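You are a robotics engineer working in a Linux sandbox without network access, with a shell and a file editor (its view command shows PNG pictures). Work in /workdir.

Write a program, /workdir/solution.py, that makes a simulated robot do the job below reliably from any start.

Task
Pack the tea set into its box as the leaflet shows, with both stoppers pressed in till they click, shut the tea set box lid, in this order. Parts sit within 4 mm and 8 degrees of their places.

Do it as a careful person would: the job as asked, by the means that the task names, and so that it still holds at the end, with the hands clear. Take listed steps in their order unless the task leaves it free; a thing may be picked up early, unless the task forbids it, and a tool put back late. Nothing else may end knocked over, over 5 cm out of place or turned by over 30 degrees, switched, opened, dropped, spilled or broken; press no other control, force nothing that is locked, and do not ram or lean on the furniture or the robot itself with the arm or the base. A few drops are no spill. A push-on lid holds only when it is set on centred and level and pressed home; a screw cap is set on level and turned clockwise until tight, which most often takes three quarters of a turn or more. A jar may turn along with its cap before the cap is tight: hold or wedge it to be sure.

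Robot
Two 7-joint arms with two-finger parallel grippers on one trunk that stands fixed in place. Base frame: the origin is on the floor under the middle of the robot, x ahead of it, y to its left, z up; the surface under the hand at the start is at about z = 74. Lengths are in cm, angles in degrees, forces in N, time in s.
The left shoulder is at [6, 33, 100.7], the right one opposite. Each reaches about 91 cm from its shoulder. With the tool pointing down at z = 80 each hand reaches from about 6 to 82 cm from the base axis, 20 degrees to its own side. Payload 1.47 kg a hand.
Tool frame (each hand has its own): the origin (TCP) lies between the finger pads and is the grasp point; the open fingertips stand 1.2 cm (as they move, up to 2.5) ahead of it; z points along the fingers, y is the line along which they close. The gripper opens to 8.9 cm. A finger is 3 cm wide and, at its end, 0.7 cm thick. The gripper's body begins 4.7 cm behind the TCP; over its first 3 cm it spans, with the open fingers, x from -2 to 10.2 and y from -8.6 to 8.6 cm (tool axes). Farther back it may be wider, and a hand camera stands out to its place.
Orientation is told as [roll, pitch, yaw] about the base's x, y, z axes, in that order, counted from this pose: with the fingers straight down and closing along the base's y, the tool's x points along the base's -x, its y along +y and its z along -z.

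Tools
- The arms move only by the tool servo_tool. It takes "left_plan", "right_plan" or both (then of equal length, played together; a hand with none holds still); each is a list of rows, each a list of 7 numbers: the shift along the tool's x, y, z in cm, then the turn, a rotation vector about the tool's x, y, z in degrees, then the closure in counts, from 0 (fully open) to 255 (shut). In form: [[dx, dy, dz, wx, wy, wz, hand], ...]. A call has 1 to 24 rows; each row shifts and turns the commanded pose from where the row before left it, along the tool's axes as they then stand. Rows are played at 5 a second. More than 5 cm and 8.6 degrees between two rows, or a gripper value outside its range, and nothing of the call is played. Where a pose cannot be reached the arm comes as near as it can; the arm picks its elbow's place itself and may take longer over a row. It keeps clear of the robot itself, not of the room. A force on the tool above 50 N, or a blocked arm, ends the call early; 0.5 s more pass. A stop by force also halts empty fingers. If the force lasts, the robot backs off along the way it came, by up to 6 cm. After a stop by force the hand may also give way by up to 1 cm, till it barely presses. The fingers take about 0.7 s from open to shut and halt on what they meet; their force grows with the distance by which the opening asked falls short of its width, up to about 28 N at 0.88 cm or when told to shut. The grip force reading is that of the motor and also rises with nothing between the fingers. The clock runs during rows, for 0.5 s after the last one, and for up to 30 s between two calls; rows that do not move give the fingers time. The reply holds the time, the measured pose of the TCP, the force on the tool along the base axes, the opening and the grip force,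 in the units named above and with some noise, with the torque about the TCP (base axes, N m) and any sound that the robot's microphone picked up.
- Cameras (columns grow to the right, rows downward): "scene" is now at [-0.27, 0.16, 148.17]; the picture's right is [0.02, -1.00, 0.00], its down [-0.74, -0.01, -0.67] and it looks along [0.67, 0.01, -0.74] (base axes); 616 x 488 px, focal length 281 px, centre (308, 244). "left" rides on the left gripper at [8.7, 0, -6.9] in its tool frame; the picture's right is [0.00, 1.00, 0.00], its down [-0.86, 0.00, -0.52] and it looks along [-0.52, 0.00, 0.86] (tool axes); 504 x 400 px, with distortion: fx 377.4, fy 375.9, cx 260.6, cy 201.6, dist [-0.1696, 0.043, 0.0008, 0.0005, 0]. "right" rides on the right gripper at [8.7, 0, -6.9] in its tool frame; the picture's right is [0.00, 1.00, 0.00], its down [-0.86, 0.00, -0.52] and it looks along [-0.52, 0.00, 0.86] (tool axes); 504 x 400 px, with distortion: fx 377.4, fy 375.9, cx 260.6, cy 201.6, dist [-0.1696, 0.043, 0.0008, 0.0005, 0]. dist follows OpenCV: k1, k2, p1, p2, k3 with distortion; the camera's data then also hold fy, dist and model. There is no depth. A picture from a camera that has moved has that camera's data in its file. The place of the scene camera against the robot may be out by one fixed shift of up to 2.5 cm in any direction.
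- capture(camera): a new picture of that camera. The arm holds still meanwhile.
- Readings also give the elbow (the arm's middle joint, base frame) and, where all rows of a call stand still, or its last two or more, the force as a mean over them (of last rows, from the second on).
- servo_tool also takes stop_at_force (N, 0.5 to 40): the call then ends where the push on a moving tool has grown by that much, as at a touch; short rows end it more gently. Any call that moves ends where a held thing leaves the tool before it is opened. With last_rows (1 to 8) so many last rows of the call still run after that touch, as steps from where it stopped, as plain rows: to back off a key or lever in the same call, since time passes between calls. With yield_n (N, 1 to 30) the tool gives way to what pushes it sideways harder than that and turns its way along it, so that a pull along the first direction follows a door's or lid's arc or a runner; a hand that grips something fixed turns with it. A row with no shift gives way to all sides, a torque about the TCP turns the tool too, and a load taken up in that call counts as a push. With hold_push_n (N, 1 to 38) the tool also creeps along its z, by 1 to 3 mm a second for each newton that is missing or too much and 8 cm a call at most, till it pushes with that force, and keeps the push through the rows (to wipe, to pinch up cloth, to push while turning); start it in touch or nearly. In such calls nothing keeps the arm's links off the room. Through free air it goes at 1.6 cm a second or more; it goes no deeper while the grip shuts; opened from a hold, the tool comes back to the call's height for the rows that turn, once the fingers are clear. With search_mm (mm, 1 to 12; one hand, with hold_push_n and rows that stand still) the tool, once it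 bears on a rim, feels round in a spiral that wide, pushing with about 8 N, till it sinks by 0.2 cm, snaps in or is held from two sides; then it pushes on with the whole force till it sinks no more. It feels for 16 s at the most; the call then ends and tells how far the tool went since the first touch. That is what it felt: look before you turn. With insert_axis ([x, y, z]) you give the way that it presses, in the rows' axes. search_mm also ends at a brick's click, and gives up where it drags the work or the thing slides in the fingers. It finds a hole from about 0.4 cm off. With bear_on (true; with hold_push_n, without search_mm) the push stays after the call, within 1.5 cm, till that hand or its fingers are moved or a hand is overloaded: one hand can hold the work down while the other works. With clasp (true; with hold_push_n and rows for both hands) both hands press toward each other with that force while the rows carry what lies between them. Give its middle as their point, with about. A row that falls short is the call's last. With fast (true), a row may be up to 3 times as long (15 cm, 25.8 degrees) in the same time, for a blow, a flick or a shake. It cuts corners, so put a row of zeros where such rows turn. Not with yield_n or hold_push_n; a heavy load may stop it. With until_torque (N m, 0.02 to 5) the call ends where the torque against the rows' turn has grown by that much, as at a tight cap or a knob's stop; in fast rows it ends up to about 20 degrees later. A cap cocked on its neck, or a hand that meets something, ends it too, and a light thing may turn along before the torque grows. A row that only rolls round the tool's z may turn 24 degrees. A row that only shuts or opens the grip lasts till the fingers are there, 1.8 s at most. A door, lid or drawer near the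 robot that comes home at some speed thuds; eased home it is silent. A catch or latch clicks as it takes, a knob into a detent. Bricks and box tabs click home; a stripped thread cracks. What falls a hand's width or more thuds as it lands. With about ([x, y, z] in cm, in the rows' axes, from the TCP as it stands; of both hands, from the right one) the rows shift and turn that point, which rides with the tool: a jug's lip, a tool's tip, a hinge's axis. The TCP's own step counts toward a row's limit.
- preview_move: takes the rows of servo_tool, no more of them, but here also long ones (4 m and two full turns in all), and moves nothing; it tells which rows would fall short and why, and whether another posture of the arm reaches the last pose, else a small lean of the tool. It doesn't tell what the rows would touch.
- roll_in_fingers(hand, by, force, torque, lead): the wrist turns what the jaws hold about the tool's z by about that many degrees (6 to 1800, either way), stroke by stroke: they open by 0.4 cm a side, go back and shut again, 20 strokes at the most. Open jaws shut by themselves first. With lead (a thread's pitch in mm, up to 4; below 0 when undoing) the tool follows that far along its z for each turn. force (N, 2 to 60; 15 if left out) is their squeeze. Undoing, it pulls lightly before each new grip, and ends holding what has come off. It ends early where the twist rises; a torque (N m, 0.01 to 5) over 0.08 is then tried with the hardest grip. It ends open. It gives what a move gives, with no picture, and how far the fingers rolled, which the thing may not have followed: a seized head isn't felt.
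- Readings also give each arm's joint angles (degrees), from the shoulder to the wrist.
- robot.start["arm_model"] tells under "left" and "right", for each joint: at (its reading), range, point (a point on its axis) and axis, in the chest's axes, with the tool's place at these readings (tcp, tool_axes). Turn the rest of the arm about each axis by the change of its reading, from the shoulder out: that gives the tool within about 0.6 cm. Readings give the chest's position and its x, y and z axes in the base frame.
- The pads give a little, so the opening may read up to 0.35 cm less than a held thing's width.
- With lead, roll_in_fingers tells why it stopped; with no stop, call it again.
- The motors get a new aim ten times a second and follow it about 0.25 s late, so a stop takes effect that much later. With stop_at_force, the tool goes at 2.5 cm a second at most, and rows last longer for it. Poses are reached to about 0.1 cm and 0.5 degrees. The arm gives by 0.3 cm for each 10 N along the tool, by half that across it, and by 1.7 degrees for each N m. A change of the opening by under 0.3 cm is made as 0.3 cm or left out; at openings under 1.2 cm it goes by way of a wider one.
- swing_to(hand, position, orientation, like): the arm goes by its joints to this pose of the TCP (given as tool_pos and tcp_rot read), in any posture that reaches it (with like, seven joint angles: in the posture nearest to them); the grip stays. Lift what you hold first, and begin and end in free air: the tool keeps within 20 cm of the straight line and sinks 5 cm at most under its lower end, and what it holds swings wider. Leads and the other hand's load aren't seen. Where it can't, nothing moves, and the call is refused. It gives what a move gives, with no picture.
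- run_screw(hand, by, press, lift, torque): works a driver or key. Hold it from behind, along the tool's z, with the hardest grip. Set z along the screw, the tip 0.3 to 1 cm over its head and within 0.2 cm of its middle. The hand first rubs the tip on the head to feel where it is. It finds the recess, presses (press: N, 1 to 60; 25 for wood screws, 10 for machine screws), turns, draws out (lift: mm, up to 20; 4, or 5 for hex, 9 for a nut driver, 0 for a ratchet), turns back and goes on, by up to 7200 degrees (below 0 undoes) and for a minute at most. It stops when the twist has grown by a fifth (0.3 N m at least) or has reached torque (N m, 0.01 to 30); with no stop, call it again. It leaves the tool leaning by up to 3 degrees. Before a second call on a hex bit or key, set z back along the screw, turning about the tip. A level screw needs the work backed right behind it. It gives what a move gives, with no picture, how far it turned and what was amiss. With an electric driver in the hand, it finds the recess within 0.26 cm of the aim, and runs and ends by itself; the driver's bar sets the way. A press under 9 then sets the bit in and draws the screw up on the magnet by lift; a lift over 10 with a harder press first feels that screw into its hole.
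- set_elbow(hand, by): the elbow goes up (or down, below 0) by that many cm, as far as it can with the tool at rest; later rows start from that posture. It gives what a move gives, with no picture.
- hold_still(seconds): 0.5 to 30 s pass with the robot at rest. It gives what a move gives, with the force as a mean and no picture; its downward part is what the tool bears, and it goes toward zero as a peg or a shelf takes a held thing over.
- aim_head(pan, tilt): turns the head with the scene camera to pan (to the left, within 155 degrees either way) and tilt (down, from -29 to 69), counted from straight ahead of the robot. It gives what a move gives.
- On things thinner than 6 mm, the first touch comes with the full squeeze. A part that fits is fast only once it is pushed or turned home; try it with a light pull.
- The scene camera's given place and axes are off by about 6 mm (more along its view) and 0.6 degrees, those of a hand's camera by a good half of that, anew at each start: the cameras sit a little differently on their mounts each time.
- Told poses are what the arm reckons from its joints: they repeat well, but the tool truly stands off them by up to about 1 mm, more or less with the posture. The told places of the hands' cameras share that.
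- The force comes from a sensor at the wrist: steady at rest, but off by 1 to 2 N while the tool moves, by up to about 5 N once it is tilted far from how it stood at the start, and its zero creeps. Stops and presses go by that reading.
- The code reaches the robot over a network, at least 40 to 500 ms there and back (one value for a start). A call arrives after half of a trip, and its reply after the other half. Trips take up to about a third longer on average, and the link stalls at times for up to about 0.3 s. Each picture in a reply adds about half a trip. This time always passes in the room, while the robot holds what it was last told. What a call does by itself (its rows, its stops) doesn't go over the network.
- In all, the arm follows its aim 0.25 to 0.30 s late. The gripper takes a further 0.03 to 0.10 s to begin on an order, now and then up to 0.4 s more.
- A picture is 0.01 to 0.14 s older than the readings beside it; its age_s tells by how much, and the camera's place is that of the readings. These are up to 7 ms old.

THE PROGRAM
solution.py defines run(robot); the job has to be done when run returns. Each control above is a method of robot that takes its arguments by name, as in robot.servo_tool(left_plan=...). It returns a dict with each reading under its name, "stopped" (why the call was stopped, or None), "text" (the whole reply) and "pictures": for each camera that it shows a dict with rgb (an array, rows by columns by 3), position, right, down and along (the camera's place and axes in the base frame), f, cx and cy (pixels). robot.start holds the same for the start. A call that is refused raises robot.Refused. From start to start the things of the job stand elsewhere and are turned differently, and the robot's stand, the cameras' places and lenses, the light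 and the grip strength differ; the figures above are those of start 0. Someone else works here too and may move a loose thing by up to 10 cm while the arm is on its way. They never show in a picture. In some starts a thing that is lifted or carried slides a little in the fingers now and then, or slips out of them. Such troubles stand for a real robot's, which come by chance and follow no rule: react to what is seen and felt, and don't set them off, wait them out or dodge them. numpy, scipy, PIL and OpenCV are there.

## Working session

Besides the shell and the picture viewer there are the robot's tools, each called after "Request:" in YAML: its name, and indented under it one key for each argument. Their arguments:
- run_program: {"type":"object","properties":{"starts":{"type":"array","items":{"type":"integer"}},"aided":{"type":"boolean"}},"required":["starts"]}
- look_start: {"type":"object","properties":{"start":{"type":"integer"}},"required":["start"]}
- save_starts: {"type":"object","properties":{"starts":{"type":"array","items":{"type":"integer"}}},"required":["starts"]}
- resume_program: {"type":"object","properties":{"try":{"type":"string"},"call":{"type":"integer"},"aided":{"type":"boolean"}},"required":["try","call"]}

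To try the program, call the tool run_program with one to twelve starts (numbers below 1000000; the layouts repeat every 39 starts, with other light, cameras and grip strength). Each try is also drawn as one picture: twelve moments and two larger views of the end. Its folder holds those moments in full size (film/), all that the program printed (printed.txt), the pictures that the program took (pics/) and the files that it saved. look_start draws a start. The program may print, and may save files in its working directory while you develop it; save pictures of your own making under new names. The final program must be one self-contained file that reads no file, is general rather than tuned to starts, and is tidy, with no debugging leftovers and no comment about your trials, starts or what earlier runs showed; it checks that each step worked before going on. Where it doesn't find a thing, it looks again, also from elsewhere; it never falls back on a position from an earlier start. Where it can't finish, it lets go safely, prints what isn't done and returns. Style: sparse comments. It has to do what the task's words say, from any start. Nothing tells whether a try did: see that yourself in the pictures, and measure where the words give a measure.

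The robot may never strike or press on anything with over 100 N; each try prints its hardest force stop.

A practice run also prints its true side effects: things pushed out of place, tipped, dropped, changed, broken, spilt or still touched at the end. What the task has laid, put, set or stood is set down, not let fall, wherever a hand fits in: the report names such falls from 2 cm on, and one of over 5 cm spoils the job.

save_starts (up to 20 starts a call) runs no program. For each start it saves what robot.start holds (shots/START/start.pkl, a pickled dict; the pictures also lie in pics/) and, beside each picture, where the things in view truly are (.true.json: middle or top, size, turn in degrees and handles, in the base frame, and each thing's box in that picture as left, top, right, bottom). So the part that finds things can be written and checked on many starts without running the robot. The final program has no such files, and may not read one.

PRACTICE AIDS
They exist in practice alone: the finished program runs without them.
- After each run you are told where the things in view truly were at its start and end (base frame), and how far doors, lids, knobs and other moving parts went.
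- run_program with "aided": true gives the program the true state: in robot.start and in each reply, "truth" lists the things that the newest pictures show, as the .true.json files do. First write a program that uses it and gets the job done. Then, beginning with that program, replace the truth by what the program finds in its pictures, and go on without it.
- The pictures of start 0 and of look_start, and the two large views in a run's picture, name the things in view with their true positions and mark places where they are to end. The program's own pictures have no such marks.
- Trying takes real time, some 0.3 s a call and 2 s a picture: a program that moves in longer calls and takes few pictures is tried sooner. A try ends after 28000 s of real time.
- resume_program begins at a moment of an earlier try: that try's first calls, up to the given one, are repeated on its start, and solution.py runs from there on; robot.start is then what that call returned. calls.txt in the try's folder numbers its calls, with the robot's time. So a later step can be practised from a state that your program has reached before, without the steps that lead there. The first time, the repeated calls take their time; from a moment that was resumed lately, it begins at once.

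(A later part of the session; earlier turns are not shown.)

```bash
cd /workdir/dev; cat tclose2.py; cat sumrun.py; cat mock.py; grep -h -B1 "refit_box box" ../runs/027*/trace.txt | grep -A1 take_lid | grep agree | head -40
```

```text
import tclose
from tclose import *
for name in ('pitcher','pot','pot lid','tea pet'):
    k=K[name];tclose.C=list(cases(name));print('--',name)
    def start(o,s): return frame(o['pose'][:3,3]-[0,0,0.3*(k is POT_LID and o['mode']=='seat')],o['t']['yaw']+s)
    def centred(o,v,s=0): return fit_part(v,k,start(o,s),(0.3,0.3,0.12,2,2,0),(0.5,0.25,0.12))[0]
    report('turn',lambda o,v:turn_of(v,k,centred(o,v))[0])
    def tf(o,v,sp,sg):
        T,c=turn_of(v,k,centred(o,v));T=T if c>0.1 else centred(o,v)
        return fit_part(v,k,T,(0.1,0.1,0.05,1,1,sg),sp,True)[0]
    report('t+.2.1',lambda o,v:tf(o,v,(0.2,0.1),3))
    report('t+.12',lambda o,v:tf(o,v,(0.12,0.1),3))
    for s in (4,-4): report('c%d'%s,lambda o,v:fit_part(v,k,centred(o,v,s),(0.1,0.1,0.05,1,1,4),(0.2,0.15,0.1),True)[0])
import sys,glob,re,ast,numpy as np
for d in sorted(glob.glob('/workdir/runs/%s*/trace.txt'%sys.argv[1]),key=lambda d:int(d.split('start')[1].split('/')[0])):
    L=open(d).read().split('\n');n=0;out=[];kind=''
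    for l in L:
        m=re.match(r'(\d+) ',l)
        if m: n=int(m[1])
        if '## reach_for' in l: kind=l.split("'")[1]
        if l.startswith('!!') and 'is packed' not in l: out.append('%d%s'%(n,l[1:70].replace('Setback: the ','')))
        if '## feel_down (array' in l: out.append('%d rim %s'%(n,kind))
        if 'left the tool' in l: out.append('%d LEFT TOOL'%n)
        elif re.search('stopped',l) and 'as much as was asked' not in l and m: out.append('%d STOP %s'%(n,l[l.index('stopped'):][:70]))
        if 'heard: thud' in l: out.append('%d thud'%n)
        m=re.search(r"## sits_well \('(.*?)', (\w+).*\('true', (\[.*?\]), 'yaw', (\S+), 'tilt', (\S+),",l)
        if m:
            e=np.array(ast.literal_eval(m[3]))
            if np.linalg.norm(e)>0.3 or abs(int(m[4]))>4 or int(m[5])>3 or m[2]=='False': out.append('%d sit %s %s %s y%s t%s'%(n,m[1],m[2],m[3],m[4],m[5]))
    s=int(d.split('start')[1].split('/')[0]);print('%d(%d) %d calls:'%(s,s%39,n),' | '.join(out))
# kinematic stand-in for the robot, with perfect sight: runs the job's logic on the 39 layouts
from load import *
import sol_all as S
from data import parts,STARTS,survey
import pickle,sys,time,traceback,collections
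from multiprocessing import Pool
cv2.setNumThreads(1)
NAME={'pet':'tea pet','rest':'lid rest'};K={k.name:k for k in KINDS}
class Robot:
    class Refused(Exception): pass
    def __init__(s,n):
        s.start=pickle.load(open(f'/workdir/shots/{n}/start.pkl','rb'));s.r={k:v for k,v in s.start.items() if k!='pictures'};s.calls=s.pics=0;s.n=n
        box,P=parts(n);s.box=frame([*box['centre'][:2],74],box['yaw'])
        s.parts=[[K[NAME.get(k,k)],frame([*t['centre'][:2],74],t['yaw'] if K[NAME.get(k,k)].period else 0)] for k,t in P]
        for k in (Counter(q.kind for q in SEATS)-Counter(q[0] for q in s.parts)).elements():
            free=[c for c in grid(np.arange(36,60,2),np.arange(-44,44,2),[74]) if all(norm(c-q[1][:3,3])>9 for q in s.parts) and (np.abs(apply(inverse(s.box),c))[:2]>[24,17]).any()]
            s.parts.append([k,frame(min(free,key=lambda c:norm(c-s.box[:3,3])))])
        s.held={};s.log=[]
    def put(s,h,T,q=None):
        a=s.arms[h];s.r=dict(s.r,stopped=None,text='heard: snap');s.calls+=1
        s.r[h+'_tool_pos']=T[:3,3];s.r[h+'_tcp_rot']=Rotation.from_matrix(T[:3,:3]@DOWN).as_euler('xyz',degrees=True);a.reading=s.r
        if q is None:
            q,ok=a.chain.solve(a.state[None]);q=np.degrees(q[0])
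            if not ok[0]: s.log.append('unreached %s'%a.state.round())
        s.r[h+'_joint angles']=q
        if h in s.held: s.held[h][0][1]=T@s.held[h][1]
        return s.r
    def swing_to(s,hand,position,orientation,like):
        T=frame(position);T[:3,:3]=Rotation.from_euler('xyz',orientation,degrees=True).as_matrix()@DOWN;return s.put(hand,T,like)
    def servo_tool(s,left_plan=None,right_plan=None,**k):
        h='left' if left_plan else 'right';T=s.arms[h].pose
        for row in left_plan or right_plan: T=T@frame(row[:3],row[3:6])
        o=8.88*(1-row[6]/255);was=s.r[h+'_opening'];s.r=dict(s.r)
        if h in s.held and o>was: s.held.pop(h)
        if h not in s.held and o<was:
            q=min(s.parts,key=lambda q:norm(apply(q[1],(0,0,q[0].contact))-apply(T,(0,0,1.5))))
            if norm(apply(q[1],(0,0,q[0].contact))-apply(T,(0,0,1.5)))<2.5 and o<q[0].width: s.held[h]=(q,inverse(T)@q[1])
            elif h in s.lid(): o=max(o,s.lid()[h])
        s.r[h+'_opening']=s.held[h][0][0].width if h in s.held else o
        return s.put(h,T)
    def lid(s): return {h:3.2 if abs(apply(inverse(s.box),a.pose[:3,3])[0])<3 else 0.4 for h,a in s.arms.items() if abs(abs(wrap(a.state[3]-yaw_of(s.box)))-90)<3 and not a.load and a.opening<3 and a.state[2]>77}
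    def capture(s,camera):
        s.pics+=1;T=s.arms[camera].pose@CAMERA;p=dict(s.start['pictures'][camera],position=T[:3,3],right=T[:3,0],down=T[:3,1],along=T[:3,2]);return dict(pictures={camera:p})
def prepare(p):
    R=p.robot;w=p.world;n=R.n;R.arms={a.side:a for a in p.arms}
    for a in p.arms[::-1]: a.swing(a.posture_at(a.home));a.wide_view=a.look()
    v=View(R.start['pictures']['scene'] if n not in STARTS else [o for o in survey(n)[0] if o[1]=='scene'][0][3]);B,_=find_box(v)
    w.box=R.box;v.pose[:2,3]+=w.box[:2,3]-B[:2,3];w.furnish(v)
    if n not in STARTS and not -50<w.leaflet[1,3]-w.box[1,3]<-32:
        f=S.find_leaflet;S.find_leaflet=lambda *a:frame((w.front+58,w.box[1,3]-43,74),-90);w.furnish(v);S.find_leaflet=f
    w.R=R;w.bare[:]=True;S.WORLD=w
def note(w,view):
    w.seen+=w.in_view(view,w.cells)
    for k,T in w.R.parts:
        if abs(T[2,3]-74)<.7 and w.in_view(view,T[None,:3,3])[0] and all(norm(q.at-T[:3,3])>2 for q in w.parts): w.parts.append(Part(k,frame([*T[:2,3],74],yaw_of(T)),trust=1))
Packer.prepare=prepare;World.note=note
exec(open('/workdir/dev/stubs.py').read())
def one(n):
    R=Robot(n);t0=time.process_time();S.print=lambda *a:R.log.append('!%d '%R.calls+' '.join(map(str,a)))
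    if 'Packer0' not in globals():
        globals()['Packer0']=1
        for nm,tag in(('stage','S'),('take_lid','L')):
            def mk(f,tag):
                def g(p,*a,**k): p.robot.log.append(tag+(':'+a[0].kind.name if tag=='S' else a[0].arm.side[0]+'%d'%a[0].angles[-1]));return f(p,*a,**k)
                return g
            setattr(Packer,nm,mk(getattr(Packer,nm),tag))
    S.print=lambda *a:(R.log.append("!%d "%R.calls+" ".join(map(str,a))),sum(l[0]=="!" for l in R.log)>3 and 1/0)
    try: S.run(R)
    except Exception: R.log.append(traceback.format_exc()[-300:] if "ZeroDiv" not in traceback.format_exc() else "ABORT")
    w=S.WORLD;left=[q.kind.name for q in SEATS if not any(k is q.kind and norm((T-w.seat_pose(q))[:3,3])<1 for k,T in R.parts)]
    log=[k+('x%d'%c if c>1 else '') for k,c in collections.Counter(R.log).items()]
    return '%d calls %d pics %d cpu %.0f lid %d %s %s'%(n,R.calls,R.pics,time.process_time()-t0,w.angle,'LEFT %s'%left if left else '',' | '.join(log)[:700])
if __name__=='__main__':
    with Pool(2) as pool:
        for r in pool.imap(one,list(map(int,sys.argv[1:])) or range(39)): print(r,flush=True)
    refit_box box agree 0.48 d [-0.03  0.09 -0.01] rot [ 0.    0.   -0.27]
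    refit_box box agree 1.00 d [ 0.15  0.01 -0.01] rot [0.   0.   0.02]
    refit_box box agree 0.40 d [-0.3 -0.3  0. ] rot [ 0.    0.   -0.02]
    refit_box box agree 0.97 d [-0.05  0.16  0.  ] rot [ 0.    0.   -0.41]
    refit_box box agree 0.90 d [-0.5   0.19 -0.  ] rot [ 0.    0.   -0.19]
    refit_box box agree 0.90 d [-0.34  0.09  0.  ] rot [0.   0.   0.39]
    refit_box box agree 0.74 d [-0.3  -0.01  0.  ] rot [0.   0.   0.15]
    refit_box box agree 0.00 d [0. 0. 0.] rot [0. 0. 0.]
    refit_box box agree 0.00 d [0. 0. 0.] rot [0. 0. 0.]
    refit_box box agree 0.00 d [0. 0. 0.] rot [0. 0. 0.]
    refit_box box agree 0.00 d [0. 0. 0.] rot [0. 0. 0.]
    refit_box box agree 0.00 d [0. 0. 0.] rot [0. 0. 0.]
    refit_box box agree 0.00 d [0. 0. 0.] rot [0. 0. 0.]
    refit_box box agree 0.00 d [0. 0. 0.] rot [0. 0. 0.]
    refit_box box agree 0.00 d [0. 0. 0.] rot [0. 0. 0.]
    refit_box box agree 0.00 d [0. 0. 0.] rot [0. 0. 0.]
    refit_box box agree 0.85 d [0.07 0.12 0.  ] rot [0.   0.   0.33]
    refit_box box agree 0.63 d [-0.09  0.12 -0.  ] rot [0.   0.   0.15]
    refit_box box agree 0.46 d [0.17 0.01 0.01] rot [0.   0.   0.27]
    refit_box box agree 0.78 d [-0.07 -0.1  -0.01] rot [0. 0. 0.]
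    refit_box box agree 0.81 d [ 0.08 -0.07  0.  ] rot [ 0.    0.   -0.03]
    refit_box box agree 0.76 d [-0.16  0.06 -0.  ] rot [ 0.    0.   -0.06]
    refit_box box agree 0.94 d [ 0.12  0.13 -0.  ] rot [0.   0.   0.02]
    refit_box box agree 0.97 d [-0.33 -0.01 -0.01] rot [ 0.    0.   -0.02]
    refit_box box agree 0.83 d [ 0.01 -0.01 -0.  ] rot [ 0.    0.   -0.04]
```

```bash
cd /workdir/dev; cat > c2.py <<'EOF'
from ed import *
# grips
cut(F,"        cost, short = np.zeros((2, len(states)))","        wrist = norm(backed_off(states, 24.7)[:, :3] - arm.chain.shoulder)\n        twist",
'''        cost, short = np.repeat([*kind.askew.values()], len(TILTS)) + 0.0, np.zeros(len(states))
        for height in (HOVER, 2.5, 1.2, 0.9, 0.6, 0.3, 0):
            alive = np.flatnonzero(np.isfinite(cost) & (short == 0))
            if len(alive):
                lifted = shifted(states[alive], UP * height)
                gap = self.room(arm, lifted, kind.gape, ignore=part)
                if height < 1:
                    gap = np.minimum(gap, self.hand_room(arm, tool_frame(lifted), kind.width, None, part))
                stop = (gap <= 0.08) & (height < 0.7) & may_drop
                short[alive[stop]] = height + 0.3
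                cost[alive] += np.where(stop | (gap > 0.08), -0.25 * np.clip(gap, 0, 1.5), np.inf)
''')
sub(G,"away = self.feel_down(arm, shifted(goal, UP * (0.5 if kind in STOPPERS else 0.2)), apply(target, UP * depth))",
"""margin = 0.45 if kind in STOPPERS or way.short else 0.2
            away = self.feel_down(arm, shifted(goal, UP * margin), apply(target, UP * depth))""")
# turn
sub(C,"    return pose @ frame(turn=turns[best]), float(score[best] - rival)",
"""    pose = fit_part(view, kind, pose @ frame(turn=turns[best]), (0.1, 0.1, 0.05, 1, 1, 3), (0.15, 0.1), True)[0]
    return pose, float(score[best] - rival)""")
# box
cut(C,"    box = search(view, BOX_EDGES[::3], box, reach","\n\ndef fit_mount",
'''    box = search(view, BOX_EDGES[::3], box, reach, 0.35, (-2, 0, 2) if reach > 2 else (0,), True)
    return fit(view, lambda _: BOX_EDGES, box, (1, 1, 0.6, 0, 0, 2), (0.8, 0.4, 0.2), True)


def follow_box(view, box):
    """The pose of a box that may have been nudged, and the share of its edges that agree."""
    def settle(start):
        return fit(view, lambda T: foam_edges(view, T), start, (0.3, 0.3, 0.05, 0, 0, 0.3), (0.5, 0.25, 0.12), True)

    here = settle(box)
    if here[1] > 0.7:
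        return here
    there = settle(search(view, foam_edges(view, box)[::2], box, 3.2, 0.3, range(-9, 10, 3), True))
    there = settle(search(view, foam_edges(view, there[0]), there[0], 0.4, 0.15, range(-2, 3), True))
    return there if there[1] > max(here[1] + 0.15, 0.6) else here
''')
sub(C,"np.array([0.3] * 3 + [0.3] * 3 + [2, 2, 2])","np.array([0.3, 0.3, 0.6, 0.3, 0.3, 0.3, 2, 2, 2])")
cut(D,"def find_lid(view, box):","def find_table",
'''def find_box(view, near=None):
    """The box's pose and lid's angle that best cover the picture's red and yellow, and how well they do."""
    labels, count = ndimage.label(ndimage.binary_opening(box_coloured(view), iterations=2))

    def share(where):
        return np.bincount(labels[where], minlength=count + 2)[1:]

    if near is None:
        likely = np.minimum(10 * share(view.tone[..., 1] > 0.6), share(view.tone[..., 0] < -0.6))
    else:
        likely = share(box_drawn(view, near, 0))
    mask = ndimage.binary_fill_holes(labels == likely.argmax() + 1)
    if not mask.any():
        return frame(), LID_OPEN, 0.0

    def mismatch(x, angle):
        drawn = box_drawn(view, frame((x[0], x[1], TABLE), x[2]), angle)
        return -np.count_nonzero(mask & drawn) / np.count_nonzero(mask | drawn)

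    def settle(seed, angle):
        options = dict(initial_simplex=seed + np.diag([4, 4, 12, 0])[:, :3], xatol=0.1, fatol=0.002)
        result = minimize(mismatch, seed, angle, method='Nelder-Mead', options=options)
        return frame((*result.x[:2], TABLE), result.x[2]), angle, -result.fun

    if near is None:
        x, y, _ = view.point_at(np.argwhere(mask).mean(0)[::-1], TABLE + 8)[0]
        fits = [settle((x + 7 * sin(a), y - 7 * cos(a), a), LID_OPEN) for a in range(0, 360, 30)]
    else:
        fits = [settle((*near[:2, 3], yaw_of(near)), angle) for angle in (0, LID_POISED, LID_OPEN)]
    return max(fits, key=lambda found: found[2])


''')
EOF
python3 c2.py; cat load.py py pics.py; cat stubs.py
```

```text
import glob
SRC=''.join(open(f).read() for f in sorted(glob.glob('/workdir/src/*.py')))
open('/tmp/sol_all.py','w').write(SRC)
import sys;sys.path.insert(0,'/tmp')
from sol_all import *
np.set_printoptions(precision=2,suppress=True,linewidth=170)
#!/bin/sh
cd /workdir/dev; PYTHONPATH=/workdir/dev:$PYTHONPATH exec python3 -W ignore "$@"
from load import *
import pickle,glob
def pics(run):
    P=pickle.load(open(glob.glob(f"/workdir/runs/{run}"+("" if "start" in run else "*")+f"/pics.pkl")[0],'rb'))
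    for p in P: p['pic']['rgb']=cv2.imdecode(p['pic']['rgb'],1)
    return P
def mkview(p,eye=None):
    v=View(p['pic'],p['balance'] if p['balance'] is not None else (0,0))
    if p['side']!='scene':
        v.mount(p['eye'] if eye is None else eye); b=finger_balls(p['opening']); v.cover_balls(apply(p['tool'],b[:,:3]),b[:,3]+0.4)
    return v
class Canvas:
    def __init__(s,p,k=2): s.k=k; s.im=cv2.resize(p['pic']['rgb'][...,::-1],None,fx=k,fy=k,interpolation=cv2.INTER_CUBIC)
    def dots(s,px,c,r=1):
        for x in np.reshape(px,(-1,2)):
            if np.isfinite(x).all() and abs(x).max()<3000: cv2.circle(s.im,tuple((((x+0.5)*s.k-0.5)*16).round().astype(int).tolist()),int(r*16),c,-1,cv2.LINE_AA,4)
    def out(s,t=''):
        im=np.ascontiguousarray(s.im[::-1,::-1]); cv2.putText(im,str(t),(5,20),0,0.6,(0,0,255),2); return im
def sheet(ims,cols,f='/workdir/dev/v.png'):
    ims=list(ims)
    while len(ims)%cols: ims.append(np.zeros_like(ims[0]))
    cv2.imwrite(f,np.vstack([np.hstack(ims[i:i+cols]) for i in range(0,len(ims),cols)]))
Packer.check_lid=Packer.inspect=lambda *a:None
Packer.sight_load=lambda p,arm,j:(p.look(arm),Part(arm.load.kind,arm.pose@arm.load.pose))
Packer.refit_box=lambda *a:True
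Packer.sits_well=lambda p,v,part:True
import os
if os.environ.get('DUMP'):
    _route=Planner.route
    def route(pl,arm,goal):
        try: return _route(pl,arm,goal)
        except Mishap:
            pickle.dump((pl,arm,goal),open('/tmp/fail%d.pkl'%arm.robot.n,'wb'));raise KeyError('route')
    Planner.route=route
Packer.feel_down=lambda p,arm,goal,m:arm.line(goal)
Packer.press_home=lambda p,arm,goal:arm.line(goal) or True
_tow=Packer.tow
def tow(p,part):
    plan=p.planner.towing(part,p.free_arms())
    if plan:
        tip=apply(tool_frame(plan[1][[1,-1]]),[(-1.5,0,tip_ahead(0))])[:,0];l=apply(inverse(part.pose),tip);e=np.sign(l[0,0]);s=np.sign(l[1,1]-l[0,1])*e;q=next(q for q in p.robot.parts if q[0] is SCOOP)
        a=s*5*(len(plan[1])-2);p.robot.log.append('tow %s..%s %s %s %d'%(plan[1][1].round(),plan[1][-1].round(),l.round(1).tolist(),plan[0].side,a));r=_tow(p,part);p.robot.held.clear()
        q[1]=part.pose@frame((-5*e,0,0),a)@frame((5*e,0,0));return r
    return False
Packer.tow=tow
```

```bash
cd /workdir/dev; cat > thead.py <<'EOF'
from pics import *
import os,time
for d in sorted(glob.glob('/workdir/runs/02[1-8]*/pics.pkl')):
    P=[p for p in pickle.load(open(d,'rb')) if p['side']=='scene']
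    err=None;out=[]
    for p in P:
        p['pic']['rgb']=cv2.imdecode(p['pic']['rgb'],1)
        v=View(p['pic'],np.median(View(p['pic']).tone[...,:2],(0,1)))
        t=[t for t in p['truth'] if t['name']=='tea set box']
        if not t: continue
        t=t[0];true=frame([*t['centre'][:2],74],t['yaw'])
        if 'spot_box' in p['who']:
            B,a,m=find_box(v);err=true[:3,3]-B[:3,3];out.append('first %.2f err %s yaw %.1f'%(m,err[:2],wrap(yaw_of(B)-t['yaw'])));continue
        if err is None: continue
        v.pose=frame(err)@v.told
        for sh in (frame(),frame((7,-5,0),12)):
            t0=time.time();B,a,m=find_box(v,p['box']@sh)
            out.append('(bel %d got %d %.2f %s %.1f)'%(p['angle'],a,m,(B-true)[:2,3].round(1),wrap(yaw_of(B)-t['yaw'])))
    print(d.split('/')[3],*out)
EOF
./py thead.py
```

```text
021_start0
021_start12
021_start2
021_start8
022_start2
022_start33
022_start8
023_start15
023_start3
023_start7
023_start8
024_start12 first 0.93 err [ 1.2  -0.83] yaw -0.0 (bel 108 got 0 0.71 [26.5 -0.4] 1.7) (bel 108 got 0 0.70 [26.6  0. ] 4.2) (bel 108 got 0 0.70 [25.9 -0.3] 0.7) (bel 108 got 0 0.70 [26.  -0.7] 0.9)
024_start2 first 0.95 err [-2.34  0.45] yaw 0.3 (bel 0 got 0 0.97 [0.1 0.2] 0.3) (bel 0 got 0 0.97 [0.1 0.3] -0.3)
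024_start24 first 0.93 err [-0.39  1.62] yaw -1.0 (bel 0 got 0 0.96 [0.1 0.2] -1.2) (bel 0 got 0 0.96 [-0.1 -0. ] -0.5)
024_start33 first 0.94 err [-0.41 -1.93] yaw -0.1 (bel 108 got 68 0.69 [11.2 -1. ] 3.0) (bel 108 got 0 0.10 [-1.1 -3. ] 0.6) (bel 108 got 68 0.69 [11.3 -0.8] 1.3) (bel 108 got 68 0.69 [11.9 -0.9] 5.8)
024_start5 first 0.95 err [-1.6  -2.06] yaw -2.0 (bel 0 got 0 0.96 [-0.4 -0.1] -0.7) (bel 0 got 0 0.96 [-0.1 -0.3] -0.4)
024_start8 first 0.97 err [-1.99 -1.69] yaw 2.0 (bel 0 got 0 0.98 [ 0.3 -0.3] 0.4) (bel 0 got 0 0.98 [ 0.1 -0.3] 0.4)
027_start42 first 0.92 err [-1.29  1.  ] yaw 0.7
027_start44 first 0.94 err [ 0.18 -1.75] yaw -1.2
027_start47 first 0.97 err [ 0.31 -2.09] yaw 0.6 (bel 0 got 0 0.99 [ 0.2 -0.6] 0.2) (bel 0 got 0 0.99 [ 0.1 -0.4] 0.9)
027_start51 first 0.95 err [-2.09 -1.59] yaw 0.1 (bel 0 got 0 0.96 [0.2 0.1] -0.1) (bel 0 got 0 0.95 [-0.1 -0. ] -0.8)
027_start53 first 0.93 err [-1.27  0.27] yaw 0.3 (bel 20 got 0 0.96 [0.2 0. ] 0.0) (bel 20 got 0 0.96 [ 0.1 -0.2] 0.4) (bel 108 got 108 0.89 [0.3 0.2] 0.6) (bel 108 got 108 0.89 [ 0.1 -0.2] 0.2) (bel 108 got 108 0.89 [0.2 0.2] 0.6) (bel 108 got 108 0.89 [0.2 0.2] 0.7) (bel 108 got 108 0.89 [0.2 0.2] 0.6) (bel 108 got 108 0.89 [0.1 0.3] 0.2) (bel 108 got 108 0.89 [0.2 0.2] 0.6) (bel 108 got 108 0.89 [0.2 0.2] 0.7) (bel 108 got 108 0.89 [0.2 0.2] 0.6) (bel 108 got 108 0.89 [0.2 0.2] 0.7) (bel 108 got 108 0.89 [0.2 0.2] 0.6) (bel 108 got 108 0.89 [0.1 0.3] 0.2) (bel 108 got 108 0.89 [0.2 0.2] 0.6) (bel 108 got 108 0.89 [0.2 0.2] 0.7) (bel 108 got 108 0.89 [0.2 0.2] 0.6) (bel 108 got 108 0.89 [0.2 0.2] 0.7)
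027_start64 first 0.93 err [-1.61 -1.17] yaw 0.2
027_start69 first 0.92 err [ 0.43 -0.29] yaw -2.0 first 0.91 err [0.44 0.41] yaw 0.6
027_start72 first 0.94 err [-0.61 -1.52] yaw -1.3 (bel 0 got 0 0.98 [ 0.1 -0.5] -0.3) (bel 0 got 0 0.98 [-0.1 -0.5] -0.1)
028_start53
```

```bash
cd /workdir/dev; cat > t.py <<'EOF'
from pics import *
ims=[]
for r in ('024_start12','024_start33'):
    p=[p for p in pics(r) if p['side']=='scene'][1]; ims.append(p['pic']['rgb'][...,::-1]); print(p['who'],p['n'])
sheet(ims,2)
EOF
./py t.py
```

```text
['attempt', 'bring_lid_to', 'check_lid', 'look_from_head'] 434
['attempt', 'bring_lid_to', 'check_lid', 'look_from_head'] 582
```

View /workdir/dev/v.png

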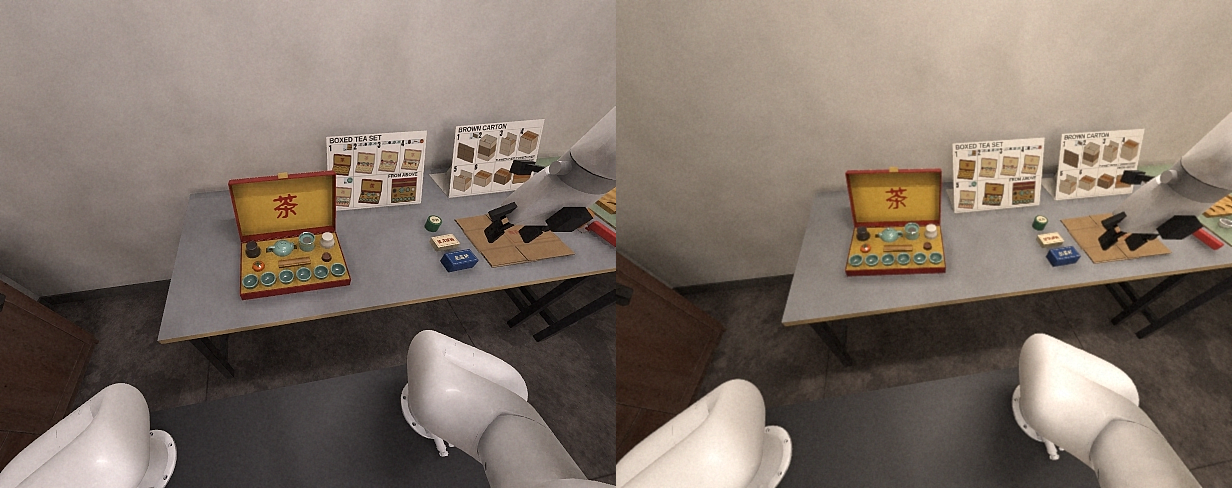

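```bash
cd /workdir/dev; cat > c3.py <<'EOF'
from ed import *
sub(D,"    labels, count = ndimage.label(ndimage.binary_opening(box_coloured(view), iterations=2))",
"    labels, count = ndimage.label(ndimage.binary_opening(ndimage.binary_fill_holes(box_coloured(view)), iterations=2))")
sub(D,"    mask = ndimage.binary_fill_holes(labels == likely.argmax() + 1)","    mask = labels == likely.argmax() + 1")
EOF
python3 c3.py; ./py thead.py | cut -c1-260 | grep first; cat data.py; ls ../shots | wc -l
```

```text
024_start12 first 0.94 err [ 1.12 -0.1 ] yaw 0.7 (bel 108 got 68 0.86 [10.1  0.3] -0.1) (bel 108 got 68 0.86 [10.  -0.1] 0.3) (bel 108 got 68 0.86 [10.  -0.1] 0.2) (bel 108 got 68 0.86 [ 9.9 -0.1] 0.1)
024_start2 first 0.95 err [-2.39  0.23] yaw 0.3 (bel 0 got 0 0.97 [-0.   0.1] -0.1) (bel 0 got 0 0.97 [-0.2  0.2] -0.6)
024_start24 first 0.96 err [-0.34  1.26] yaw -1.1 (bel 0 got 0 0.97 [ 0.  -0.1] 0.0) (bel 0 got 0 0.96 [ 0.2 -0.3] -1.1)
024_start33 first 0.96 err [-0.2 -2. ] yaw -0.3 (bel 108 got 68 0.88 [10.7 -0.8] 0.7) (bel 108 got 68 0.88 [11.  -0.7] -0.1) (bel 108 got 68 0.87 [10.7 -0.6] -0.5) (bel 108 got 68 0.87 [10.8 -0.4] -1.4)
024_start5 first 0.97 err [-1.69 -1.88] yaw -0.4 (bel 0 got 0 0.96 [-0.2 -0.2] 0.5) (bel 0 got 0 0.96 [-0.1 -0. ] -0.5)
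024_start8 first 0.97 err [-1.92 -1.61] yaw 1.4 (bel 0 got 0 0.99 [ 0.1 -0.1] 0.8) (bel 0 got 0 0.98 [-0.  -0.1] 0.2)
027_start42 first 0.94 err [-1.49  0.75] yaw 0.0
027_start44 first 0.96 err [ 0.05 -1.56] yaw -0.6
027_start47 first 0.97 err [ 0.31 -2.09] yaw 0.6 (bel 0 got 0 0.99 [ 0.2 -0.6] 0.2) (bel 0 got 0 0.99 [ 0.1 -0.4] 0.9)
027_start51 first 0.95 err [-2.22 -1.45] yaw 0.6 (bel 0 got 0 0.96 [ 0. -0.] -0.1) (bel 0 got 0 0.95 [-0.  -0.1] 0.9)
027_start53 first 0.95 err [-1.63  0.15] yaw -0.7 (bel 20 got 0 0.96 [-0.3 -0.3] -0.4) (bel 20 got 0 0.96 [-0.1 -0.1] -0.1) (bel 108 got 108 0.93 [-0.2  0.1] -0.6) (bel 108 got 108 0.93 [-0.1  0.1] 0.7) (bel 108 got 108 0.91 [0.  0.2] 1.0) (bel 108 got 108 0.9
027_start64 first 0.93 err [-1.41 -1.43] yaw -0.4
027_start69 first 0.94 err [0.41 0.37] yaw 0.4 first 0.93 err [0.42 0.46] yaw 0.2
027_start72 first 0.96 err [-0.79 -1.5 ] yaw -1.4 (bel 0 got 0 0.99 [-0.3 -0.5] -0.0) (bel 0 got 0 0.98 [-0.  -0.6] -0.9)
import pickle,glob,cv2,numpy as np
from lay2 import layout
STARTS=[0,7,27,8,10,12,15,19,21,23,31,32,33,34,25]
def survey(s):
    f=glob.glob(f'/workdir/runs/01[01]_start{s}/log.pkl')[0]
    out,st=pickle.load(open(f,'rb'))
    for o in out: o[3]['rgb']=cv2.imdecode(o[3]['rgb'],1)
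    return out,st
KIND={'celadon pot':'pot','celadon pot lid':'pot lid','celadon pitcher':'pitcher','celadon strainer':'strainer','celadon cup':'cup','clay tea pet':'pet','clay lid rest':'rest','bamboo scoop':'scoop'}
def parts(s):
    T=layout(s);out=[]
    for base in ('caddy','stopper'):
        L=sorted([t for t in T if t['name'].endswith(base)],key=lambda t:-t['centre'][1])
        for t in L:
            out.append((('black ' if (t is L[0] if len(L)==2 else t['centre'][1]>T[0]['centre'][1]) else 'white ')+base,t))
    out+=[(KIND[t['name']],t) for t in T if t['name'] in KIND]
    return T[0],out
44
```

```bash
cd /workdir/dev; cat > t.py <<'EOF'
from pics import *
ims=[]
for r in ('024_start12','024_start33','027_start53'):
    p=[p for p in pics(r) if p['side']=='scene'][2 if '53' in r else 1]
    v=View(p['pic'],np.median(View(p['pic']).tone[...,:2],(0,1)))
    m=box_coloured(v);m2=ndimage.binary_opening(ndimage.binary_fill_holes(m),iterations=2)
    d=box_drawn(v,p['box'],108);c=np.argwhere(d).mean(0).astype(int)
    for im in (p['pic']['rgb'][...,::-1],np.dstack([m,m2,d]).astype(np.uint8)*200):
        ims.append(cv2.resize(np.ascontiguousarray(im[c[0]-90:c[0]+90,c[1]-90:c[1]+90]),None,fx=2,fy=2))
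sheet(ims[::2]+ims[1::2],3)
EOF
./py t.py
```

```text
(no output)
```

View /workdir/dev/v.png

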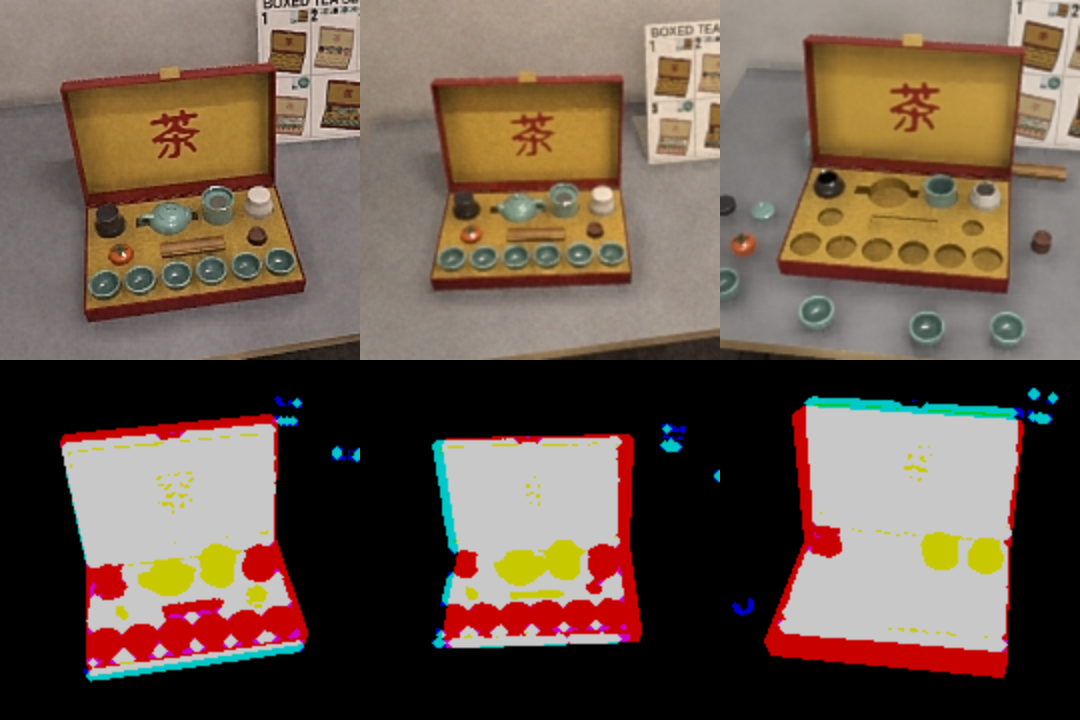

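```bash
cd /workdir/dev; cat > c4.py <<'EOF'
from ed import *
cut(D,"    labels, count = ndimage.label(ndimage.binary_opening(ndimage.binary_fill","    if not mask.any():",
'''    labels, count = ndimage.label(ndimage.binary_opening(ndimage.binary_fill_holes(box_coloured(view)), iterations=2))
    if near is None:
        yellow, red = (np.bincount(labels[where], minlength=count + 2)[1:]
                       for where in (view.tone[..., 1] > 0.6, view.tone[..., 0] < -0.6))
        mask = labels == np.minimum(10 * yellow, red).argmax() + 1
    else:
        pieces = np.isin(labels, labels[box_drawn(view, near, 0) & (labels > 0)])
        mask = ndimage.binary_fill_holes(ndimage.binary_closing(pieces, iterations=8))
''')
EOF
python3 c4.py; ./py thead.py | cut -c1-260 | grep first; cat > tbox.py <<'EOF'
from load import *
import pickle,json,os
for n in sorted(map(int,os.listdir('/workdir/shots'))):
    s=pickle.load(open(f'/workdir/shots/{n}/start.pkl','rb'));p=s['pictures']['scene']
    v=View(p,np.median(View(p).tone[...,:2],(0,1)))
    f=glob.glob(f'/workdir/shots/{n}/pics/*scene*.true.json')[0];T=json.load(open(f));T=T if isinstance(T,list) else next(x for x in T.values() if isinstance(x,list))
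    t=[t for t in T if t['name']=='tea set box'][0]
    B,a,m=find_box(v);print('%d:%.2f %.1f %.0f'%(n,m,norm(B[:2,3]-t['centre'][:2]),wrap(yaw_of(B)-t['yaw'])),end=' | ')
EOF
./py tbox.py
```

```text
024_start12 first 0.94 err [ 1.12 -0.1 ] yaw 0.7 (bel 108 got 68 0.80 [10.1 -0.1] -0.2) (bel 108 got 68 0.80 [ 9.8 -0.1] -0.3) (bel 108 got 68 0.80 [10.  -0.1] 0.1) (bel 108 got 68 0.80 [10.1  0.2] -0.4)
024_start2 first 0.95 err [-2.39  0.23] yaw 0.3 (bel 0 got 0 0.97 [-0.   0.1] -0.1) (bel 0 got 0 0.97 [-0.2  0.2] -0.6)
024_start24 first 0.96 err [-0.34  1.26] yaw -1.1 (bel 0 got 0 0.97 [ 0.  -0.1] 0.0) (bel 0 got 0 0.97 [ 0.2 -0.3] -1.1)
024_start33 first 0.96 err [-0.2 -2. ] yaw -0.3 (bel 108 got 68 0.83 [10.6 -0.5] -1.0) (bel 108 got 68 0.83 [10.5 -0.5] -1.0) (bel 108 got 68 0.83 [10.3 -0.5] -1.1) (bel 108 got 68 0.83 [10.4 -0.7] 0.5)
024_start5 first 0.97 err [-1.69 -1.88] yaw -0.4 (bel 0 got 0 0.96 [-0.2 -0.2] 0.6) (bel 0 got 0 0.96 [-0.1 -0. ] -0.5)
024_start8 first 0.97 err [-1.92 -1.61] yaw 1.4 (bel 0 got 0 0.99 [ 0.1 -0.1] 0.8) (bel 0 got 0 0.98 [-0.  -0.1] 0.2)
027_start42 first 0.94 err [-1.49  0.75] yaw 0.0
027_start44 first 0.96 err [ 0.05 -1.56] yaw -0.6
027_start47 first 0.97 err [ 0.31 -2.09] yaw 0.6 (bel 0 got 0 0.99 [ 0.2 -0.6] 0.2) (bel 0 got 0 0.99 [ 0.1 -0.4] 0.9)
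027_start51 first 0.95 err [-2.22 -1.45] yaw 0.6 (bel 0 got 0 0.96 [ 0. -0.] -0.1) (bel 0 got 0 0.95 [-0.  -0.1] 0.9)
027_start53 first 0.95 err [-1.63  0.15] yaw -0.7 (bel 20 got 0 0.96 [-0.3 -0.3] -0.4) (bel 20 got 0 0.96 [-0.1 -0.1] -0.1) (bel 108 got 108 0.95 [-0.2  0.1] -0.6) (bel 108 got 108 0.95 [-0.1  0.1] 0.7) (bel 108 got 108 0.93 [-0.2 -0.3] 0.2) (bel 108 got 108 0
027_start64 first 0.93 err [-1.41 -1.43] yaw -0.4
027_start69 first 0.94 err [0.41 0.37] yaw 0.4 first 0.93 err [0.42 0.46] yaw 0.2
027_start72 first 0.96 err [-0.79 -1.5 ] yaw -1.4 (bel 0 got 0 0.99 [-0.3 -0.5] -0.0) (bel 0 got 0 0.98 [-0.  -0.6] -0.9)
0:0.97 2.0 -0 | 1:0.98 2.7 -0 | 2:0.96 2.5 -0 | 3:0.94 1.8 -0 | 4:0.91 2.5 1 | 5:0.88 2.7 -0 | 6:0.93 0.4 0 | 7:0.93 2.3 -1 | 8:0.97 2.5 1 | 9:0.80 2.8 -1 | 10:0.95 2.3 1 | 11:0.94 3.0 -1 | 12:0.83 1.3 1 | 13:0.96 1.0 0 | 14:0.80 2.0 0 | 15:0.91 3.6 0 | 16:0.98 1.1 0 | 17:0.83 0.8 -0 | 18:0.84 1.3 1 | 19:0.94 1.2 -1 | 20:0.95 0.9 -1 | 21:0.95 2.3 -0 | 22:0.94 2.4 0 | 23:0.95 1.5 -1 | 24:0.90 1.3 -1 | 25:0.92 2.3 -0 | 26:0.93 2.1 0 | 27:0.97 1.7 -0 | 28:0.93 1.4 2 | 29:0.89 1.4 0 | 30:0.93 1.0 -0 | 31:0.72 2.8 7 | 32:0.90 1.3 -0 | 33:0.95 2.4 -0 | 34:0.86 1.0 0 | 35:0.88 1.0 -1 | 36:0.89 1.0 -0 | 37:0.89 1.5 -1 | 38:0.82 1.7 2 | 39:0.90 3.0 0 | 40:0.96 1.6 2 | 46:0.93 1.1 -0 | 54:0.85 2.1 1 | 78:0.90 2.3 1 | 
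```

```bash
cd /workdir/dev; sed -i 's/binary_closing(pieces, iterations=8)/binary_closing(pieces, iterations=16)/' ../src/d_scene.py; ./py thead.py | cut -c1-200 | grep first | grep bel; cat > t.py <<'EOF'
from pics import *
ims=[]
for r in ('024_start12','024_start33','027_start53'):
    p=[p for p in pics(r) if p['side']=='scene'][2 if '53' in r else 1]
    v=View(p['pic'],np.median(View(p['pic']).tone[...,:2],(0,1)))
    labels, count = ndimage.label(ndimage.binary_opening(ndimage.binary_fill_holes(box_coloured(v)), iterations=2))
    pieces = np.isin(labels, labels[box_drawn(v, p['box'], 0) & (labels > 0)])
    mask = ndimage.binary_fill_holes(ndimage.binary_closing(pieces, iterations=16))
    B,a,m=find_box(v,p['box'])
    d=box_drawn(v,B,a);c=np.argwhere(d).mean(0).astype(int)
    im=np.dstack([pieces,mask,d]).astype(np.uint8)*200
    ims.append(cv2.resize(np.ascontiguousarray(im[c[0]-90:c[0]+90,c[1]-90:c[1]+90]),None,fx=2,fy=2))
sheet(ims,3)
EOF
./py t.py
```

```text
024_start12 first 0.94 err [ 1.12 -0.1 ] yaw 0.7 (bel 108 got 108 0.92 [-0.1  0.1] -0.7) (bel 108 got 108 0.92 [-0.4 -0.1] -0.4) (bel 108 got 108 0.92 [-0.2  0.4] -0.7) (bel 108 got 108 0.91 [-0.   0.
024_start2 first 0.95 err [-2.39  0.23] yaw 0.3 (bel 0 got 0 0.97 [-0.   0.1] -0.1) (bel 0 got 0 0.97 [-0.2  0.2] -0.6)
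024_start24 first 0.96 err [-0.34  1.26] yaw -1.1 (bel 0 got 0 0.97 [ 0.  -0.1] 0.0) (bel 0 got 0 0.97 [ 0.2 -0.3] -1.1)
024_start33 first 0.96 err [-0.2 -2. ] yaw -0.3 (bel 108 got 108 0.92 [-0.1  0. ] 0.2) (bel 108 got 108 0.91 [0.1 0. ] 0.2) (bel 108 got 108 0.91 [0.4 0.3] -0.9) (bel 108 got 108 0.91 [0.  0.1] 0.2)
024_start5 first 0.97 err [-1.69 -1.88] yaw -0.4 (bel 0 got 0 0.96 [-0.2 -0.2] 0.6) (bel 0 got 0 0.96 [-0.1 -0. ] -0.5)
024_start8 first 0.97 err [-1.92 -1.61] yaw 1.4 (bel 0 got 0 0.99 [ 0.1 -0.1] 0.8) (bel 0 got 0 0.98 [-0.  -0.1] 0.2)
027_start47 first 0.97 err [ 0.31 -2.09] yaw 0.6 (bel 0 got 0 0.99 [ 0.2 -0.6] 0.2) (bel 0 got 0 0.99 [ 0.1 -0.4] 0.9)
027_start51 first 0.95 err [-2.22 -1.45] yaw 0.6 (bel 0 got 0 0.96 [ 0. -0.] -0.1) (bel 0 got 0 0.95 [-0.  -0.1] 0.9)
027_start53 first 0.95 err [-1.63  0.15] yaw -0.7 (bel 20 got 0 0.96 [-0.3 -0.3] -0.4) (bel 20 got 0 0.96 [-0.1 -0.1] -0.1) (bel 108 got 108 0.95 [-0.2  0.1] -0.6) (bel 108 got 108 0.95 [-0.1  0.1] 0.
027_start72 first 0.96 err [-0.79 -1.5 ] yaw -1.4 (bel 0 got 0 0.99 [-0.3 -0.5] -0.0) (bel 0 got 0 0.98 [-0.  -0.6] -0.9)
```

View /workdir/dev/v.png

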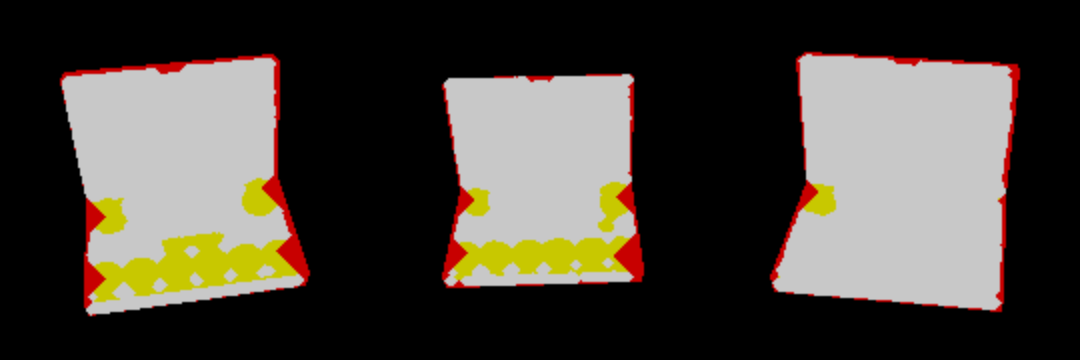

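```bash
cd /workdir/dev; cat > t.py <<'EOF'
from load import *
import re
for d in sorted(glob.glob('/workdir/runs/027*/trace.txt')):
  for h in 'lr':
    Z=[];F=[];t=[]
    for l in open(d):
        m=re.match(r'\d+ (\d+) %s \S*(calibrate|survey|take_lid|reach_for|park)\S*swing 0 \[(.*?)\] \[(.*?)\] F \[(.*?)\]'%h,l)
        if m:
            R=Rotation.from_euler('xyz',np.fromstring(m[4],sep=' '),degrees=True).as_matrix()@DOWN;Z.append(UP+R[:,2]);F.append(np.fromstring(m[5],sep=' '));t.append(float(m[1]))
    if len(Z)<5: continue
    Z,F=np.array(Z),np.array(F);w=(Z*F).sum()/(Z*Z).sum()
    print(d.split('/')[3],h,len(Z),'w %.2f'%w,'raw',np.abs(F).max(0),'res rms',np.sqrt(((F-w*Z)**2).mean(0)),'max',np.abs(F-w*Z).max(0))
EOF
./py t.py
```

```text
027_start42 l 43 w 0.56 raw [0.8 1.5 1.2] res rms [0.29 0.32 0.52] max [0.65 1.52 1.19]
027_start42 r 33 w 1.36 raw [2.7 2.2 1.1] res rms [0.76 0.59 0.43] max [2.33 1.13 1.01]
027_start44 l 42 w 1.87 raw [0.6 2.3 1.5] res rms [0.38 0.33 0.4 ] max [0.94 0.88 1.03]
027_start44 r 39 w 0.77 raw [0.9 0.7 0.7] res rms [0.42 0.32 0.29] max [0.8  0.84 0.7 ]
027_start47 l 46 w -0.05 raw [1.1 1.  0.6] res rms [0.46 0.27 0.22] max [1.1  0.96 0.6 ]
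027_start47 r 32 w -0.41 raw [0.7 1.4 1. ] res rms [0.35 0.53 0.45] max [0.67 1.11 1.  ]
027_start51 l 63 w -0.19 raw [0.5 0.8 1. ] res rms [0.21 0.34 0.38] max [0.5  0.74 1.14]
027_start51 r 78 w 0.90 raw [1.4 1.1 1.3] res rms [0.57 0.52 0.4 ] max [1.4  1.1  1.04]
027_start53 l 13 w -0.46 raw [0.5 0.4 0.8] res rms [0.29 0.18 0.32] max [0.6  0.4  0.73]
027_start53 r 46 w 0.00 raw [0.5 0.5 0.7] res rms [0.22 0.18 0.22] max [0.5 0.5 0.7]
027_start64 l 100 w 0.43 raw [0.6 1.1 1.6] res rms [0.25 0.55 0.64] max [0.6  1.22 1.29]
027_start64 r 112 w 0.29 raw [0.6 1.5 0.6] res rms [0.23 0.69 0.26] max [0.57 1.5  0.64]
027_start69 l 11 w 0.32 raw [0.4 0.3 0.4] res rms [0.2  0.15 0.2 ] max [0.35 0.29 0.4 ]
027_start69 r 13 w 0.17 raw [0.4 0.3 0.3] res rms [0.2  0.15 0.16] max [0.41 0.29 0.31]
027_start72 l 42 w -0.08 raw [0.5 0.5 0.5] res rms [0.2  0.17 0.2 ] max [0.5  0.5  0.51]
027_start72 r 50 w -0.70 raw [1.9 0.6 0.9] res rms [0.74 0.32 0.38] max [1.7  0.77 0.91]
```

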